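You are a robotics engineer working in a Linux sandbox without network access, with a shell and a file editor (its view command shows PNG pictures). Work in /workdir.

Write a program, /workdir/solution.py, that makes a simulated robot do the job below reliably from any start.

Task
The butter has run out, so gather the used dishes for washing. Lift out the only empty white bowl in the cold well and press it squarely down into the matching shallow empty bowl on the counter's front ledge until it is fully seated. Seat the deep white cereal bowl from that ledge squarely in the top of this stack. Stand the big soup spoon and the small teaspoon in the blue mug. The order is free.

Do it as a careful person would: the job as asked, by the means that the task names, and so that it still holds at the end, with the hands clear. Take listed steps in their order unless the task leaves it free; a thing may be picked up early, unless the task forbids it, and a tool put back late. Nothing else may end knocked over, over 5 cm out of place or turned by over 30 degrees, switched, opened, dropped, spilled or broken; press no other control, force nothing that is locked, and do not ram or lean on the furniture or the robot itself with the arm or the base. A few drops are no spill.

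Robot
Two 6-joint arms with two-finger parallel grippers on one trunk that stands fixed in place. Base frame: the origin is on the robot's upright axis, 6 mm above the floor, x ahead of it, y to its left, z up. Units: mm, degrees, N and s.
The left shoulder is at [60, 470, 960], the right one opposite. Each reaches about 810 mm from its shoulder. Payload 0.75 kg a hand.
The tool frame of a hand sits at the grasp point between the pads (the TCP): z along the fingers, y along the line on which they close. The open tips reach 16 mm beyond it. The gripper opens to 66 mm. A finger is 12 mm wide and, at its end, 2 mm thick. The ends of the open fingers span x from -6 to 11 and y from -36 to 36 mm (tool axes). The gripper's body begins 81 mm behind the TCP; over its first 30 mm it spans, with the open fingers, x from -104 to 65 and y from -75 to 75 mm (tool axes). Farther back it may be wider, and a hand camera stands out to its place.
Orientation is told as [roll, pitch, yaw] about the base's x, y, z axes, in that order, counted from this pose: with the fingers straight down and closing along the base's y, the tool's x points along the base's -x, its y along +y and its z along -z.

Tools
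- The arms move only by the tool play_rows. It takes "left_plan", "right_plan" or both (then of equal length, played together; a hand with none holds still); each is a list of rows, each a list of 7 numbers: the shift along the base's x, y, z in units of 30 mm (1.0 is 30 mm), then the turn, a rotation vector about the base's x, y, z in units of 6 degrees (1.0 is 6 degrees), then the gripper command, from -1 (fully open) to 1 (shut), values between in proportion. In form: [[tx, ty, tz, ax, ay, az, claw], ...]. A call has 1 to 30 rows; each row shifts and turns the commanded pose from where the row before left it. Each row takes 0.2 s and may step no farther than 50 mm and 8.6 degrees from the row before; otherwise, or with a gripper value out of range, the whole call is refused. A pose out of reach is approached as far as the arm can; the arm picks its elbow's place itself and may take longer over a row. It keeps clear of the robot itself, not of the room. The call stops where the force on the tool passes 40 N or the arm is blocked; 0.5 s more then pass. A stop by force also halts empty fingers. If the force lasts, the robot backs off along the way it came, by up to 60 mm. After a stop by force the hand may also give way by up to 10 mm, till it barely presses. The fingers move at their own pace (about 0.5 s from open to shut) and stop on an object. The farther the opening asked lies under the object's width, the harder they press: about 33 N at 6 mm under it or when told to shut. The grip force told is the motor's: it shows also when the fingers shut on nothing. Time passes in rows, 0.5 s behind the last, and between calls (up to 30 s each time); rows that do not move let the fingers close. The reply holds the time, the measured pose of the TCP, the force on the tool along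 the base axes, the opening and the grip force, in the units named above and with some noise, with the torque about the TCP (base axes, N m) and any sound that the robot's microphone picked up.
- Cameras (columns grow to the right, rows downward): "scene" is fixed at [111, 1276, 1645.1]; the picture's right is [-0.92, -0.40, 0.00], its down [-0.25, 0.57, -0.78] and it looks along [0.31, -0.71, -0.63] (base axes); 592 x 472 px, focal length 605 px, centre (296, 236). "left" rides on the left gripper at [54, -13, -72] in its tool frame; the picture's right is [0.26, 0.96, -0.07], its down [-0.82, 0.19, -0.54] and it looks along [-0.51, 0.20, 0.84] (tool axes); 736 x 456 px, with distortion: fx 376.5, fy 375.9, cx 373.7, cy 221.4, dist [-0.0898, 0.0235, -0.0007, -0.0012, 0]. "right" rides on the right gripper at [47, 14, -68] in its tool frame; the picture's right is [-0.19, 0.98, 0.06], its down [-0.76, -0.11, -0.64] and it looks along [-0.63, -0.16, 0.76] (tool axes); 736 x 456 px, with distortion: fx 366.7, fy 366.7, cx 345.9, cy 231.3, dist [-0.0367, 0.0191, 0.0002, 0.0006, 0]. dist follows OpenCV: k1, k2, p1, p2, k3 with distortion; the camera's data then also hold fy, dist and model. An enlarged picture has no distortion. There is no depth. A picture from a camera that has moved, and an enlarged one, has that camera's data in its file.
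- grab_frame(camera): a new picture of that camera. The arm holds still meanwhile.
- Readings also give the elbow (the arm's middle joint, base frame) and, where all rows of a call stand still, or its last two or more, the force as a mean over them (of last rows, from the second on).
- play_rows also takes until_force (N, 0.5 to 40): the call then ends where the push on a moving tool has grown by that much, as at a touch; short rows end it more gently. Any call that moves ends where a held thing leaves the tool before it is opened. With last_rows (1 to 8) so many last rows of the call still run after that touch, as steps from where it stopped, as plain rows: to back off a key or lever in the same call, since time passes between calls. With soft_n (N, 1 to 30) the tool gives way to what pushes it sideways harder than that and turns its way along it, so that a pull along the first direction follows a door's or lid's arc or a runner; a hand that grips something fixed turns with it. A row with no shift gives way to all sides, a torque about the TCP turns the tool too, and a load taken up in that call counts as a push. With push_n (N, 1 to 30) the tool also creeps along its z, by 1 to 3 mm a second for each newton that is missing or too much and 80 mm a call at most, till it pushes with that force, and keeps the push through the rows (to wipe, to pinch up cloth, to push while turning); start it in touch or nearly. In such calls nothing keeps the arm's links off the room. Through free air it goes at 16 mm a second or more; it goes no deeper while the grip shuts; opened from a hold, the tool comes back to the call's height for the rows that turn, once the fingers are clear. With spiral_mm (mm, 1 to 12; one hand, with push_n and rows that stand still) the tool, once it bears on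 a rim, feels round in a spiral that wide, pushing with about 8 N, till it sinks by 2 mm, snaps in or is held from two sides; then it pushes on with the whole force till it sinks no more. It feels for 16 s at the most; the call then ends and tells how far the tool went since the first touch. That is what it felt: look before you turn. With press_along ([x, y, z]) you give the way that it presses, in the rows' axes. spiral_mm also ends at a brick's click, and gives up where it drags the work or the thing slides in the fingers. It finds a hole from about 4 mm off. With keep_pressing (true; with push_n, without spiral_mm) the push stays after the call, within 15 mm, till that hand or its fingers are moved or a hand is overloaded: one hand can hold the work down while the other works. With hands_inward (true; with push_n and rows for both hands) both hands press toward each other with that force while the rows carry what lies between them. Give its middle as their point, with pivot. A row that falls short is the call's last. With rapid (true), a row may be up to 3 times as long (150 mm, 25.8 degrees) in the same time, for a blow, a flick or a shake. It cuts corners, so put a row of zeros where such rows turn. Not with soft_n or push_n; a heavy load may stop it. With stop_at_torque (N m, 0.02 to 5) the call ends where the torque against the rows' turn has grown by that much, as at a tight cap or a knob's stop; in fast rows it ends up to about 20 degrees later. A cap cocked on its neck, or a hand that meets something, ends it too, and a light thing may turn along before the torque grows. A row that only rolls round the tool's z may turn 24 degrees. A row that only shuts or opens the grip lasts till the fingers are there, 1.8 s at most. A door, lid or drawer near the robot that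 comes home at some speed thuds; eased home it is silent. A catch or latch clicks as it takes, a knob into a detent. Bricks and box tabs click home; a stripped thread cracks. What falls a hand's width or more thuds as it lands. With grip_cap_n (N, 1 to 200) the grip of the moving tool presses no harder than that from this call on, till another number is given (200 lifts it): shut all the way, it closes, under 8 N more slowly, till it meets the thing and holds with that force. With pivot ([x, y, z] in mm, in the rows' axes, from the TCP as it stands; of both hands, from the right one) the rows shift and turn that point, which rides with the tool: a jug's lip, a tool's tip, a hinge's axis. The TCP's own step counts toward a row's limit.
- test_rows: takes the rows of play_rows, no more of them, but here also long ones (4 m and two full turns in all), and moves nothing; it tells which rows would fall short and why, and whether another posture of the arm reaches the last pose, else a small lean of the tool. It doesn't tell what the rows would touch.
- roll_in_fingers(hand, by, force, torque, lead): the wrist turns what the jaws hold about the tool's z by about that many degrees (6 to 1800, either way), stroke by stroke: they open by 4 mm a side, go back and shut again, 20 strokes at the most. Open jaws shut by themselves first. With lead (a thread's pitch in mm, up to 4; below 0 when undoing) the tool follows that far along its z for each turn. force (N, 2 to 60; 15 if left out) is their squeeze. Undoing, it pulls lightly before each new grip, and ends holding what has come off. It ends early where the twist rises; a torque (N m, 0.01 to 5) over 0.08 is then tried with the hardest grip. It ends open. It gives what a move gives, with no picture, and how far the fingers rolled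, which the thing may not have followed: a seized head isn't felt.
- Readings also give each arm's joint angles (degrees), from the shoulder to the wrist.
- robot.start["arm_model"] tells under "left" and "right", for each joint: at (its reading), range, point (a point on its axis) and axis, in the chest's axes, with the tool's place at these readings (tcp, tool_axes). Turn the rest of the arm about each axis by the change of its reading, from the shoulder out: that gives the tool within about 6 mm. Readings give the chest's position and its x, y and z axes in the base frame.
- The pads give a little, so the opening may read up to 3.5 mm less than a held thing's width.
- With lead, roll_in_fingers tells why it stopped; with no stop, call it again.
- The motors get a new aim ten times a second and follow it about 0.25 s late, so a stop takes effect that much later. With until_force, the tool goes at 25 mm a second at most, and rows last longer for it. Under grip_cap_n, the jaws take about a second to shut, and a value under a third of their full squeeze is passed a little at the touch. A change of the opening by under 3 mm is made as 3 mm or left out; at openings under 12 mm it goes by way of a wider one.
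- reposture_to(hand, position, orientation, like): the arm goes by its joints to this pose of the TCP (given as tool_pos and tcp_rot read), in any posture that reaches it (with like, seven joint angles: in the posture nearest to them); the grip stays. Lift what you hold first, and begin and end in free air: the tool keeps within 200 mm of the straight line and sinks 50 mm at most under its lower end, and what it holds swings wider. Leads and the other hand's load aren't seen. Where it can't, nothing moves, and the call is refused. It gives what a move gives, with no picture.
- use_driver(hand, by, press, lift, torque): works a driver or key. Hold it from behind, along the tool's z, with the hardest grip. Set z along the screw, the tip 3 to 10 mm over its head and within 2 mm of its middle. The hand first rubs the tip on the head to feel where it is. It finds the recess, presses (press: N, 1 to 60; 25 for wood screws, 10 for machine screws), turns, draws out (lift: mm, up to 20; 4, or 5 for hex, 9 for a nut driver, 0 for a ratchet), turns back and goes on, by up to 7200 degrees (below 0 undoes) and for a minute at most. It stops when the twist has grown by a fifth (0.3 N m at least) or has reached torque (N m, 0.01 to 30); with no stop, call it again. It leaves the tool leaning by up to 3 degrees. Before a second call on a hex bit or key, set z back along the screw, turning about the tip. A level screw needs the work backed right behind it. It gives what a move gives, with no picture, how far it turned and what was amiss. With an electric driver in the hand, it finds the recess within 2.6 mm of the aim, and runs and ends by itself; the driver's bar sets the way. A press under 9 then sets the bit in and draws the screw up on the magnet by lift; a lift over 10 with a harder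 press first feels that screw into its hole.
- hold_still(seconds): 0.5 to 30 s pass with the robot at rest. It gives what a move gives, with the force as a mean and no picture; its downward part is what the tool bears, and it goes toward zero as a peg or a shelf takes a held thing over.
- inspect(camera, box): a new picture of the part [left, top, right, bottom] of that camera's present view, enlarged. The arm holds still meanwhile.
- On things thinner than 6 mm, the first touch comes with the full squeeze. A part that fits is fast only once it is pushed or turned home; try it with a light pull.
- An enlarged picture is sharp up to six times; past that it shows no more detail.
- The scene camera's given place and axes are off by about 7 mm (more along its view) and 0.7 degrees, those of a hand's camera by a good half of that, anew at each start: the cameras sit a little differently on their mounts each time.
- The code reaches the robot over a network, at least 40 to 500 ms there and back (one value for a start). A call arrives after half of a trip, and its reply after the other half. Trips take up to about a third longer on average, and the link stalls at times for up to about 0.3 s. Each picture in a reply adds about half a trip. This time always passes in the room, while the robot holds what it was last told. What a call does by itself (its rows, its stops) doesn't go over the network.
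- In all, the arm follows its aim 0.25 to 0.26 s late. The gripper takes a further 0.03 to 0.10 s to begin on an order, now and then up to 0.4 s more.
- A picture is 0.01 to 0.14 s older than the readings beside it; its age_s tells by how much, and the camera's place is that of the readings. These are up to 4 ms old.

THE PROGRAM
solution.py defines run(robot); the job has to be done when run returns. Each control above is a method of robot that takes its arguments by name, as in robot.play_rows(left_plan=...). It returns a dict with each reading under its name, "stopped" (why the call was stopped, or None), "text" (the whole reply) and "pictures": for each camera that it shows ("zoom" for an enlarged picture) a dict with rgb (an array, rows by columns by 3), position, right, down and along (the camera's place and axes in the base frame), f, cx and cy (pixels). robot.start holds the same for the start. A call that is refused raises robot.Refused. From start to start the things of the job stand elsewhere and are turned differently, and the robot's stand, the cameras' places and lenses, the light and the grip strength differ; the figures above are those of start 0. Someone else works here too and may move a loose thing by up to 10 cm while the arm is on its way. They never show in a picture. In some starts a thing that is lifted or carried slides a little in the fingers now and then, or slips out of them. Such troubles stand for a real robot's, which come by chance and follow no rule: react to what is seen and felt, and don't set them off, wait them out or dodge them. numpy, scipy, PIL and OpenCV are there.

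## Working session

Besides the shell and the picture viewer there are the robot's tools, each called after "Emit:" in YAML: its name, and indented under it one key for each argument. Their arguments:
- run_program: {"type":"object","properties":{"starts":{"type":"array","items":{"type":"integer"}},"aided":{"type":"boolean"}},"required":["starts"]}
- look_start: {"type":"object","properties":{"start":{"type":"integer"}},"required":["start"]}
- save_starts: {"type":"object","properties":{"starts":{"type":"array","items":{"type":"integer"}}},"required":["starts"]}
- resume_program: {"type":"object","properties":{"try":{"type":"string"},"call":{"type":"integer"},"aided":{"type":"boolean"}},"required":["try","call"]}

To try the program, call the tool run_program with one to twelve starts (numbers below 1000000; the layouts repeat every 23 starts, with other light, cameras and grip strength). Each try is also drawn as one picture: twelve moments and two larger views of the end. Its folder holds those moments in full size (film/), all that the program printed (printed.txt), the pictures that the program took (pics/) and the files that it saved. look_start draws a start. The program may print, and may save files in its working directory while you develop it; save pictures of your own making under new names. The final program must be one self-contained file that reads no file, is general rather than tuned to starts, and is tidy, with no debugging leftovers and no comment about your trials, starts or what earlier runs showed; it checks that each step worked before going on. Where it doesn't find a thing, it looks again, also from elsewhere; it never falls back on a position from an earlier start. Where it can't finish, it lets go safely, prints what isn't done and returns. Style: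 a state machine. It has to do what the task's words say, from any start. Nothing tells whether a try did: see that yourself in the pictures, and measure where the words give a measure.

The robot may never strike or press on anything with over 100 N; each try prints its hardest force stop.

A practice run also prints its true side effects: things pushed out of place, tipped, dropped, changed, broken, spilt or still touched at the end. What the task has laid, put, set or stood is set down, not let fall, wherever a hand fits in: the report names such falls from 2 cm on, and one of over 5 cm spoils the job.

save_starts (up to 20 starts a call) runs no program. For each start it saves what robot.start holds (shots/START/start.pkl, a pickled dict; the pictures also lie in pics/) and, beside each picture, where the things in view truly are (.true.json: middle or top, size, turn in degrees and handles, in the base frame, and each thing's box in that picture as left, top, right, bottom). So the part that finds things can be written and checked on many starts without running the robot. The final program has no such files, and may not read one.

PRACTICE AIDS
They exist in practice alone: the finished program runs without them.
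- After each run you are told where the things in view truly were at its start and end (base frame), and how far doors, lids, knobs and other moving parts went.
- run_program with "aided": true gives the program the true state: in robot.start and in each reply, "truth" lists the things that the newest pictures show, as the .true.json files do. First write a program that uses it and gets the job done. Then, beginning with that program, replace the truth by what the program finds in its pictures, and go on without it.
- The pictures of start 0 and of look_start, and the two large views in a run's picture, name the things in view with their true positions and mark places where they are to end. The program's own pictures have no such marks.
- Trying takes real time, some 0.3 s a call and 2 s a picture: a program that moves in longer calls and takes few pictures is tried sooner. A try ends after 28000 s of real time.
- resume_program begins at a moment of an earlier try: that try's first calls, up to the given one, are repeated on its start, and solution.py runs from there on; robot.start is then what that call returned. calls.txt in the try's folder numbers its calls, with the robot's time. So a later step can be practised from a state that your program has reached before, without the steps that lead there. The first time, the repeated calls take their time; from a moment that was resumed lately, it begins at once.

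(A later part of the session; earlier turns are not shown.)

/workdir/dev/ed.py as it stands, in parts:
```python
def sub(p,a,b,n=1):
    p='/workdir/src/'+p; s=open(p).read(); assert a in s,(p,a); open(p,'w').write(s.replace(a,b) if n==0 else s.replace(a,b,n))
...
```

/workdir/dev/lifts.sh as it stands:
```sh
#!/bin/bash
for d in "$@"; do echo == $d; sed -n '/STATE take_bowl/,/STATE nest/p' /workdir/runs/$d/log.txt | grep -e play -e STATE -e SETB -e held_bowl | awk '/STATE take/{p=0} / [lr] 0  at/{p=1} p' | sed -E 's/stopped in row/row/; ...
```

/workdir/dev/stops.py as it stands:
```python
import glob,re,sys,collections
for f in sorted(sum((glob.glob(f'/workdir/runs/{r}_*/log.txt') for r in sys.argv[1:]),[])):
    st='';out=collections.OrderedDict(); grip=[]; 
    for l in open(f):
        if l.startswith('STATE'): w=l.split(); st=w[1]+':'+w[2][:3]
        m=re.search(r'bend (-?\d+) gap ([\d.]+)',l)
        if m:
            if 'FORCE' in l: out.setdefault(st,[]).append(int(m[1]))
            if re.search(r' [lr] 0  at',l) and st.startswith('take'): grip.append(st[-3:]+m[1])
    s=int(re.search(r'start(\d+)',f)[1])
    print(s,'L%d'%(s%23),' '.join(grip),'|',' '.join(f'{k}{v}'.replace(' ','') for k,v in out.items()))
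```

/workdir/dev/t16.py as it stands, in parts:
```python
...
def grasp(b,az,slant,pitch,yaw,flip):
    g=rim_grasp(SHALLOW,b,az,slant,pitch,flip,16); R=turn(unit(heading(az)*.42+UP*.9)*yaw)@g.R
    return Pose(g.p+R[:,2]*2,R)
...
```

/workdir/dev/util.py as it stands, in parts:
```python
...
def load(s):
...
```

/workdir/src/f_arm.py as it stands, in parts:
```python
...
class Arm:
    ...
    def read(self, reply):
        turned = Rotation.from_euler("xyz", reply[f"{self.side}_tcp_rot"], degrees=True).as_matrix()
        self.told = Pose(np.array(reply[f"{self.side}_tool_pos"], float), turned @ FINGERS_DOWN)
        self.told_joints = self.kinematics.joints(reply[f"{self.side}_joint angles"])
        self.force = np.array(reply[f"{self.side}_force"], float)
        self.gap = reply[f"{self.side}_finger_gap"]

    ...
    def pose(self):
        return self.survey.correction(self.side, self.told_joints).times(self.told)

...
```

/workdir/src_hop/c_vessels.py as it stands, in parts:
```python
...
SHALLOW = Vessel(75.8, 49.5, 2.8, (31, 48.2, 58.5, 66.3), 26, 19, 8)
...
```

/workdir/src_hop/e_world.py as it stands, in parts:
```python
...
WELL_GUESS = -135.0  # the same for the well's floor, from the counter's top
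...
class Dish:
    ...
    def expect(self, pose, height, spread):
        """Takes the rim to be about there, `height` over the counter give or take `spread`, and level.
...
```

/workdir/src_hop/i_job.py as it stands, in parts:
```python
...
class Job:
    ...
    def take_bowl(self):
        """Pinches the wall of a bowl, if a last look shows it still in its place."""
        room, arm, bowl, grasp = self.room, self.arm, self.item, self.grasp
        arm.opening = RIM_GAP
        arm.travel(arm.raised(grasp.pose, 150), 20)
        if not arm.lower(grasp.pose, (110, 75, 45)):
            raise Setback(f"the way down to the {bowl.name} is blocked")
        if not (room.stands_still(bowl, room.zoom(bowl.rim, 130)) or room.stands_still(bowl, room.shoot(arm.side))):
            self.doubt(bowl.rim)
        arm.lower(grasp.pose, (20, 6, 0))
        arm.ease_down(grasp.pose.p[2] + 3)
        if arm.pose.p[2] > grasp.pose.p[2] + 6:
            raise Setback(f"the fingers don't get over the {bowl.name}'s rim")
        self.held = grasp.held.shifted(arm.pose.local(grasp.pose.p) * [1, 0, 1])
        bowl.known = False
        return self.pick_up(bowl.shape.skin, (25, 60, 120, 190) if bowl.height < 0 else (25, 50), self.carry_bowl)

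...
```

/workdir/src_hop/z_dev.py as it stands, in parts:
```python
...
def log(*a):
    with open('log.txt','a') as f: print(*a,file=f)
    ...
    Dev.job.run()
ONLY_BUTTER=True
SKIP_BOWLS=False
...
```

```bash
cd /workdir && cat > dev/welldepth.py <<'E'
import glob,re,sys,numpy as np
rows=[]
for f in sorted(sum((glob.glob(f'/workdir/runs/{r}_*/log.txt') for r in sys.argv[1:]),[])):
    t=open(f).read(); i=t.find('STATE find_bowl butter')
    m=re.search(r'ERR shal\d+ \[([^\]]*)\].*?butt\d+ \[([^\]]*)\]',t[i:])
    if not m: continue
    a,b=[np.array(x.split(),float) for x in m.groups()]
    e=re.search(r'eased (\S+)',t[i:])
    s=int(re.search(r'start(\d+)',f)[1]); rows.append(b-a)
    print(s,np.round(b-a),e and e[1],end=' | ')
rows=np.array(rows); print(); print(rows.mean(0),rows.std(0))
E
python dev/welldepth.py 019 020 021 022 023 031; sed -n 281,365p src/g_room.py
```

```text
51 [-0.  1. -0.] -3.8 | 52 [ 1.  0. -3.] -4.8 | 53 [-0.  1. -2.] -3.3 | 54 [-2. -1. -7.] -1.1 | 55 [-0.  2. -3.] -4.8 | 56 [ 0. -1. -4.] -6.5 | 57 [ 1.  3. -0.] -3.1 | 58 [-0.  0. -2.] -2.2 | 59 [ 2. -2.  0.] -3.3 | 60 [-1.  1. -2.] -4.5 | 61 [ 0. -3. -3.] -3.5 | 62 [ 1. -4.  1.] -3.7 | 63 [ 0.  1. -1.] -3.3 | 64 [ 0. -0. -2.] -10.4 | 65 [-1.  1. -6.] -0.6 | 66 [ 0. -2. -5.] -1.9 | 67 [1. 0. 1.] -2.8 | 68 [-1. -1. -1.] -6.1 | 69 [ 1.  0. -2.] -2.8 | 70 [-0. -2.  1.] -4.8 | 71 [ 0.  0. -5.] -1.6 | 72 [ 0.  3. -4.] -2.5 | 73 [ 1. -1. -1.] -2.6 | 74 [ 0. -0. -1.] -3.0 | 75 [ 1. -1. -3.] -0.7 | 76 [2. 2. 1.] -5.0 | 77 [-1. -2. -7.] -3.9 | 78 [-1.  1. -2.] -2.4 | 79 [ 0. -1. -4.] -3.1 | 80 [-0.  2. -1.] -5.2 | 81 [-1.  0. -4.] -3.6 | 82 [-0. -0. -3.] -3.2 | 83 [-1.  1. -5.] -3.4 | 84 [ 0. -1. -4.] -5.3 | 85 [ 2. -4. -7.] -2.8 | 86 [ 0. -2. -1.] -5.0 | 112 [ 1. -2.  0.] -1.2 | 113 [  3.  -2. -10.]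 3.1 | 117 [-1.  1. -2.] -0.3 | 119 [ 0. -1. -6.] -3.1 | 
[ 0.18   -0.3225 -2.7175] [1.01       1.64931615 2.5547884 ]
        if sightings < 3:
            raise Setback(f"the {arm.side} camera doesn't see the dishes")
        for picture in pictures:
            picture.pose = self.survey.camera_pose(picture)
        self.calibrated.append(arm)
        return pictures

    def tell_bowls_apart(self):
        """Of the two bowls on the ledge, the one with the higher rim is the cereal bowl."""
        if self.base.height > self.cereal.height:
            bowls, poses = (self.base, self.cereal), (self.cereal.pose, self.base.pose)
            self.survey.sightings = [s for s in self.survey.sightings if s.size not in [b.name for b in bowls]]
            for bowl, pose in zip(bowls, poses):
                bowl.put(pose, bowl.shape.height, 15)
            for bowl in bowls:
                self.observe(self.zoom(bowl.rim, 120), [bowl], 40, 25)
            return True
        return False

    def map_out(self):
        """Finds the dishes, the well's edge and the mug's handle."""
        self.seek_dishes(self.dishes)
        for dish in self.dishes:
            self.observe(self.zoom(dish.rim, dish.shape.radius + 45), [dish], 60, 25)
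        self.tell_bowls_apart()
        well = self.zoom(self.butter.rim, 240)
        pictures = self.calibrate(self.use(self.nearest_arm(self.butter.rim)))
        if self.tell_bowls_apart():
            for picture in pictures:
                self.observe(picture, [self.base, self.cereal])
        for dish in self.on_ledge:
            dish.expect(dish.pose, dish.shape.height, 0.7)
        self.survey.solve()
        for picture in (well, *pictures):
            picture.pose = self.survey.camera_pose(picture)
        self.counter = Counter(*well_edge([p.without([dish.hull for dish in self.on_ledge]) for p in pictures],
                                          self.on_counter(self.butter.rim),
                                          self.butter.rim - (self.base.rim + self.cereal.rim) / 2))
        self.handle = mug_handle(pictures, self.mug)
        self.spot_food(well)

    def spot_food(self, picture):
        """Notes the heaped bowls round the butter bowl, and the trays at its foot."""
        rim = self.butter.rim
        self.others["food"] = Drum(rim - UP * 10, 1000)
        picture = self.unhidden(self.butter, picture).without([self.butter.hull])
        heaps = [(score, other.p) for score, other in ring_candidates(picture, SHALLOW, rim, 230, 2, 4)
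                 if 1.9 < norm(other.p - rim) / SHALLOW.radius < 3.2 and self.counter.beyond_edge(other.p) > 50
                 and not is_empty(picture, SHALLOW, other)]
        for k, (score, other) in enumerate(heaps):
            if score > max(0.2, 0.8 * heaps[0][0]):
                self.others["heaped bowl", k] = Drum(other + UP * 35, SHALLOW.radius)

    def held_bowl(self, arm, shape, held):
        """How the scene camera shows a bowl to sit in a hand, or None; it also finds the stack again."""
        guess = arm.pose.times(held)
        picture = self.zoom((guess.p + self.stack.rim) / 2, 170)
        slides = np.outer([0, 10, 20], arm.pose.R[:, 2])
        fit = fit_tilted(picture, shape, guess, arm.pose.p, (4, 4, 3), 0.7, slides)
        hull = (fit.pose if fit else guess).apply(shape.skin * 1.05)
        seen = self.observe(picture.without([hull]), [self.stack], least=0.25)
        return (arm.pose.inverse().times(fit.pose) if fit else None), bool(seen)

    def add_to_stack(self, bowl):
        bowl.shape, bowl.fallen = bowl.shape.nested_in(self.stack.shape), False
        bowl.put(self.stack.pose, bowl.shape.height, 2)
        self.stack.known, self.stack = False, bowl

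    def top_of_stack(self, arm):
        """The pose of the stack's top bowl, from the far half of its rim, where no other rim is beside it."""
        bowl = self.stack
        self.park(arm)
        for view in (None, (300, 0, 40, 0), (300, 40, 25, 25)):
            picture = self.look(arm, bowl.rim, *view) if view else self.zoom(bowl.rim, 130)
            self.observe(picture, [bowl])
            near = bowl.shape.skin[bowl.shape.skin @ unit(level(picture.pose.p - bowl.rim)) > 10]
            fit = fit_tilted(picture.without([bowl.rim + 1.15 * near]), bowl.shape, bowl.pose, bowl.rim + UP * 25,
                             (10, 10, 3), 0.78)
            if fit and fit.seen > 0.4:
                return fit.pose
        self.locate(bowl, arm)
        raise Setback(f"it can't be seen how the {bowl.name} sits")

    def spot_spoons(self, picture, centre, half, spoons, least=0.42):
        """Searches a picture for these spoons lying on the counter. Returns those that it shows."""
```

```bash
cd /workdir && python dev/stops.py 021 022 023 031 | cut -c1-220; sed -n 140,200p src_hop/f_arm.py; python - <<'E'
import pickle,glob
s=pickle.load(open(sorted(glob.glob('/workdir/shots/*/start.pkl'))[0],'rb'))
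print(s['arm_model']['left']['range'])
E
```

```text
63 L17 but32 cer77 tea115 sou36 sou37 | take_bowl:but[16]
64 L18 but21 cer38 tea122 sou112 | take_bowl:but[20,21,22]
65 L19 but19 cer28 tea90 sou113 | take_bowl:but[17,17,19,17]
66 L20 but31 cer68 tea100 sou109 | take_bowl:but[23,18] carry_bowl:but[21,28,32,36]
67 L21 but23 but27 but39 cer39 tea27 sou114 sou77 | recover:but[17,19] carry_bowl:but[21,27] carry_bowl:cer[23]
68 L22 but24 cer91 tea47 sou66 sou29 | 
69 L0 but35 cer33 tea25 tea27 sou88 sou85 | 
70 L1 but30 cer40 tea124 tea126 sou77 | 
71 L2 but23 cer41 tea92 sou135 | 
72 L3 but48 cer53 tea63 sou39 sou38 | 
73 L4 but23 cer73 tea33 sou29 | take_bowl:but[21,20] carry_bowl:but[17,24,26,30,34,39]
74 L5 but30 cer80 tea36 sou62 sou63 | 
52 L6 tea94 sou126 | 
58 L12 tea96 sou38 | 
66 L20 tea100 sou109 | 
67 L21 tea31 sou114 sou120 | 
71 L2 tea92 sou135 sou124 | 
74 L5 tea35 sou81 | view_spoon:tea[25]
75 L6 but27 cer58 tea97 tea122 sou127 | 
76 L7 but27 cer28 tea28 tea38 sou128 | 
77 L8 but18 cer60 tea81 sou36 sou33 | take_bowl:but[19,19,19,19,19,21,21,21,23] carry_bowl:but[15,20,23,28,28,27,26,31]
78 L9 but14 cer43 tea25 tea26 sou86 sou87 | take_bowl:but[19,19,17]
79 L10 but30 cer39 tea143 tea88 sou26 sou37 | take_bowl:but[17]
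80 L11 but44 cer46 tea47 sou37 sou48 | carry_bowl:but[24]
81 L12 but36 cer51 tea96 sou38 | 
82 L13 but37 cer33 tea70 sou66 | 
83 L14 but35 cer64 tea30 sou94 | take_spoon:tea[23,25] view_spoon:tea[27]
84 L15 but37 cer36 tea53 sou82 sou83 | carry_bowl:cer[23] stand_spoon:sou[24]
85 L16 but31 cer71 tea16 sou121 | take_bowl:but[19,20] carry_bowl:but[20,24,28,33] take_spoon:tea[18] view_spoon:tea[19,22]
86 L17 but32 cer67 tea115 sou34 sou34 | 
112 L20 but33 | take_bowl:but[23,28,21,21] carry_bowl:but[23,28,32,34]
113 L21 but27 | recover:but[18,18,18,19,20] take_bowl:but[16,16] carry_bowl:but[20,26,28,30,32]
117 L2 but23 | take_bowl:but[17]
119 L4 but27 | take_bowl:but[21,21,22,21,21] carry_bowl:but[22,27,32,35]
    def line(self, goal, step):
        """Poses on the straight way to goal, `step` apart."""
        start = self.pose
        count = int(max(norm(goal.p - start.p), 4 * norm(turn_vector(goal.R @ start.R.T))) / step) + 1
        return [start.towards(goal, (k + 1) / count) for k in range(count)]

    def unstrained(self, poses):
        """Nearly the same way, but without a stretched elbow bending while the shoulder rises.

        The frictions of the two would add up to a force reading that stops the arm. So the elbow lags
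        behind, and catches up in hops: both joints go up, then both go down.
        """
        way, straight = [self.pose], self.kinematics.crank
        for pose in poses:
            before, joints = self.joints_at(way[-1]), self.joints_at(pose)
            lag = joints[2] - max(before[2] - 0.6, straight + 10)
            if lag < 0 or before[2] > straight + 40 or joints[1] > before[1]:
                lag = 0
            for shoulder, elbow in np.cumsum([(lag / 2, -lag)] + HOP * int(lag / 10), 0):
                moved = self.pose_at(joints + [0, shoulder, elbow, 0, 0, 0])
                way.append(Pose(moved.p + (pose.R - moved.R)[:, 2] * self.kinematics.hand, pose.R))
        return way[1:]

    def lower(self, goal, heights):
        """Comes down over a pose in stages. If something holds the tool up, it eases off and returns False."""
        for height in heights:
            pushed = 0
            for _ in range(2):
                stopped = self.play(self.line(self.raised(goal, height), 20))
                short = self.pose.p[2] - goal.p[2] - height
                if short < 0.1 * height + 5:
                    break
                pushed = 0 if stopped else pushed + short
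            else:
                self.send([[0, 0, pushed / 4, 0, 0, 0]] * 4)
                return False
        return True

    def ease_down(self, height):
        """Sinks to a height in steps too short to overshoot it, unless something bears the tool before."""
        for _ in range(int(self.pose.p[2] - height + 25) // 2):
            if self.pose.p[2] > height + 1:
                self.send([[0, 0, -2, 0, 0, 0]])

    def press(self, force, seconds):
        """Creeps straight down until the tool bears on something with that force."""
        return self.play([], rest=round(seconds / 0.2), push_n=force, press_along=[0, 0, -1])

    def lift(self, heights):
        """Rises in stages. Returns how far it got."""
        start = self.pose
        for height in heights:
            for _ in range(4):
                if not self.play(self.unstrained(self.line(self.raised(start, height), 12))):
                    break
        return self.pose.p[2] - start.p[2]

    def let_go(self, wider, back, up=0):
        """Opens the fingers a little and draws them back along themselves."""
        self.load = NO_LOAD
        self.grip(min(self.gap + wider, FULL_GAP))
[[-175.0, 175.0], [-104.0, 70.0], [0.0, 0.0], [2.0, 178.0], [-175.0, 175.0], [-105.0, 126.0], [-175.0, 175.0]]
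```

```bash
cd /workdir && dev/lifts.sh 028_start77 028_start111 028_start73
```

```text
== 028_start77
 32 l 0 at [712 404 799] err F [ 7 -1 7] bend 20 gap 10 
 33 l 3 at [708 402 820] err [-4 -2 -4] F [-4 -1 -5] bend 19 gap 4 
 34 l 4 at [713 409 843] err [ -3 5 -17] F [-33 1 -2] bend 16 gap 3 row 4 40 N 
 35 l 2 at [716 402 853] err [-0 -1 -7] F [11 -0 1] bend 16 gap 3 row 2 40 N 
 36 l 1 at [721 402 878] err [ 3 -1 18] F [-28 0 -3] bend 13 gap 3 
 37 l 4 at [713 405 895] err [ -2 1 -24] F [ 4 -0 -11] bend 10 gap 3 
 38 l 8 at [713 405 900] err [ -2 1 -90] F [ 2 -1 2] bend 10 gap 3 row 3 40 N 
 39 l 8 at [715 406 917] err [ -0 1 -73] F [-20 1 -4] bend 8 gap 3 row 5 40 N 
 40 l 7 at [713 405 890] err [ -2 1 -99] F [-9 0 -2] bend 11 gap 3 row 3 40 N 
 41 l 9 at [719 404 944] err [ 3 0 -46] F [ 10 -1 -25] bend 0 gap 3 
STATE carry_bowl butter bowl call 41 t 52 cpu 6
 42 l 40 at [719 404 949] err [ 282 84 -106] F [-8 0 -0] bend 4 gap 3 row 1 (left hand): the arm was
 43 l 40 at [702 382 922] err [ 265 63 -133] F [-21 3 -3] bend 8 gap 3 row 4 40 N 
 44 l 38 at [694 372 902] err [ 258 53 -153] F [14 -2 -1] bend 10 gap 3 row 3 40 N 
 45 l 38 at [682 353 910] err [ 245 33 -145] F [ 0 -1 1] bend 8 gap 3 row 4 40 N 
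 46 l 38 at [673 346 893] err [ 237 26 -162] F [-24 6 -4] bend 12 gap 3 row 3 40 N 
 47 l 40 at [645 318 958] err [208 -1 -97] F [-11 3 -2] bend 17 gap 3 row 15 40 N 
 48 l 31 at [623 302 988] err [187 -17 -67] F [ 2 -2 3] bend 26 gap 3 row 11 40 N 
 49 l 23 at [ 439 319 1051] err [ 2 -0 -4] F [15 -9 1] bend 90 gap 3 
 50 l 2 at [ 436 321 1028] err [-0 1 1] F [13 -8 0] bend 96 gap 3 
 51 l 1 at [ 435 321 1011] err [-1 1 3] F [1 0 3] bend 99 gap 3 
 held_bowl (array([-4.6, 4.2, -0]), np.float64(1.4)) stack seen True
STATE nest_bowl butter bowl call 52 t 71 cpu 7
== 028_start111
 31 l 0 at [721 706 822] err F [-1 -1 8] bend 20 gap 18 
 32 l 3 at [719 706 847] err [-1 -0 -0] F [15 4 -0] bend 19 gap 10 
 33 l 3 at [721 708 876] err [-1 0 -6] F [20 7 -1] bend 16 gap 4 
 34 l 6 at [717 709 924] err [ -4 2 -17] F [-26 -10 -6] bend 15 gap 3 row 6 40 N 
 35 l 2 at [721 706 937] err [ 0 0 -4] F [ -8 -3 -11] bend 13 gap 3 
 36 l 13 at [ 720 704 1052] err [-1 -2 39] F [ 8 2 -6] bend 3 gap 3 
STATE carry_bowl butter bowl call 36 t 58 cpu 5
 38 l 38 at [ 515 658 1122] err [38 -2 48] F [17 7 5] bend 75 gap 3 
 39 l 5 at [ 475 662 1044] err [-1 1 0] F [16 9 0] bend 93 gap 3 
 40 l 1 at [ 475 660 1030] err [-1 0 4] F [2 0 6] bend 96 gap 3 
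 held_bowl (array([-2.3, -2.9, 12]), np.float64(2.1)) stack seen True
STATE nest_bowl butter bowl call 41 t 65 cpu 6
== 028_start73
 30 l 0 at [718 377 825] err F [ 4 -0 7] bend 26 gap 6 
 31 l 3 at [714 382 839] err [ -4 5 -10] F [-16 2 -8] bend 26 gap 4 
 32 l 4 at [719 379 880] err [ 0 2 -4] F [-15 2 -8] bend 18 gap 4 
 33 l 6 at [722 375 939] err [ 0 -1 -6] F [ 9 -0 -8] bend 13 gap 4 
 34 l 7 at [ 723 374 1019] err [ 0 -2 3] F [27 -4 0] bend 8 gap 4 
STATE carry_bowl butter bowl call 34 t 60 cpu 6
 36 l 38 at [ 440 325 1080] err [ 1 -1 5] F [15 -9 2] bend 90 gap 4 
 37 l 2 at [ 436 328 1047] err [-2 0 1] F [ 7 -7 3] bend 96 gap 4 
 38 l 2 at [ 438 327 1031] err [-0 0 4] F [ 0 -1 5] bend 99 gap 4 
 held_bowl (array([-5.2, -0.6, 0]), np.float64(1.2)) stack seen True
STATE nest_bowl butter bowl call 39 t 72 cpu 6
```

```bash
cd /workdir && python - <<'E'
import sys; sys.path.insert(0,'/workdir/dev')
from ed import *
print(open('/workdir/dev/ed.py').read())
E
grep -n "WELL_GUESS\|foot" src/[a-i]_*.py; grep -n "bite" src/[a-i]_*.py
```

```text
def sub(p,a,b,n=1):
    p='/workdir/src/'+p; s=open(p).read(); assert a in s,(p,a); open(p,'w').write(s.replace(a,b) if n==0 else s.replace(a,b,n))
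def between(p,a,b,new):
    p='/workdir/src/'+p; s=open(p).read(); i=s.index(a); j=s.index(b,i) if b else len(s); open(p,'w').write(s[:i]+new+s[j:])

src/e_world.py:4:WELL_GUESS = -135.0  # the same for the well's floor, from the counter's top
src/e_world.py:95:    def __init__(self, survey, name, shape, foot=0.0):
src/e_world.py:99:        self.expect(upright(ZERO), foot + shape.height, 1.0)
src/g_room.py:47:        self.butter = Dish(self.survey, "butter bowl", SHALLOW, WELL_GUESS)
src/g_room.py:323:        """Notes the heaped bowls round the butter bowl, and the trays at its foot."""
src/c_vessels.py:10:    def __init__(self, radius, height, lip, wall=(), slant=0.0, bite=0.0, nesting=0.0):
src/c_vessels.py:13:        self.bite = bite  # how far the fingertips should reach past the rim
src/h_plans.py:24:    past = dish.shape.bite / np.cos(np.radians(pitch)) ** 0.5 - TIP
```

```bash
cd /workdir && grep -n "^SHALLOW\|^DEEP\|^MUG" -A2 src/c_vessels.py; python - <<'E'
import sys; sys.path.insert(0,'/workdir/dev')
from ed import *
sub('g_room.py',"""            dish.expect(dish.pose, dish.shape.height, 0.7)
""","""            dish.expect(dish.pose, dish.shape.height, 0.7)
        self.butter.expect(self.butter.pose, WELL_GUESS + SHALLOW.height, 2.5)
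""")
sub('i_job.py',"if arm.pose.p[2] > grasp.pose.p[2] + 6:","if arm.pose.p[2] > grasp.pose.p[2] + 8:")
sub('z_dev.py',"ONLY_BUTTER=True","ONLY_BUTTER=False")
E
./build.sh
```

```text
44:SHALLOW = Vessel(75.8, 49.5, 2.8, (31, 48.2, 58.5, 66.3), 26, 19, 8)
45:DEEP = Vessel(75.0, 68.5, 1.0, (34, 49.9, 63.8, 71.5), 19, 26, 25)
46:MUG = Vessel(39.0, 95.0, 0.5)
47-
48-# A vessel as one picture shows it. `support` is the share of the seen outline that has an edge on it,
2195 solution.py
```

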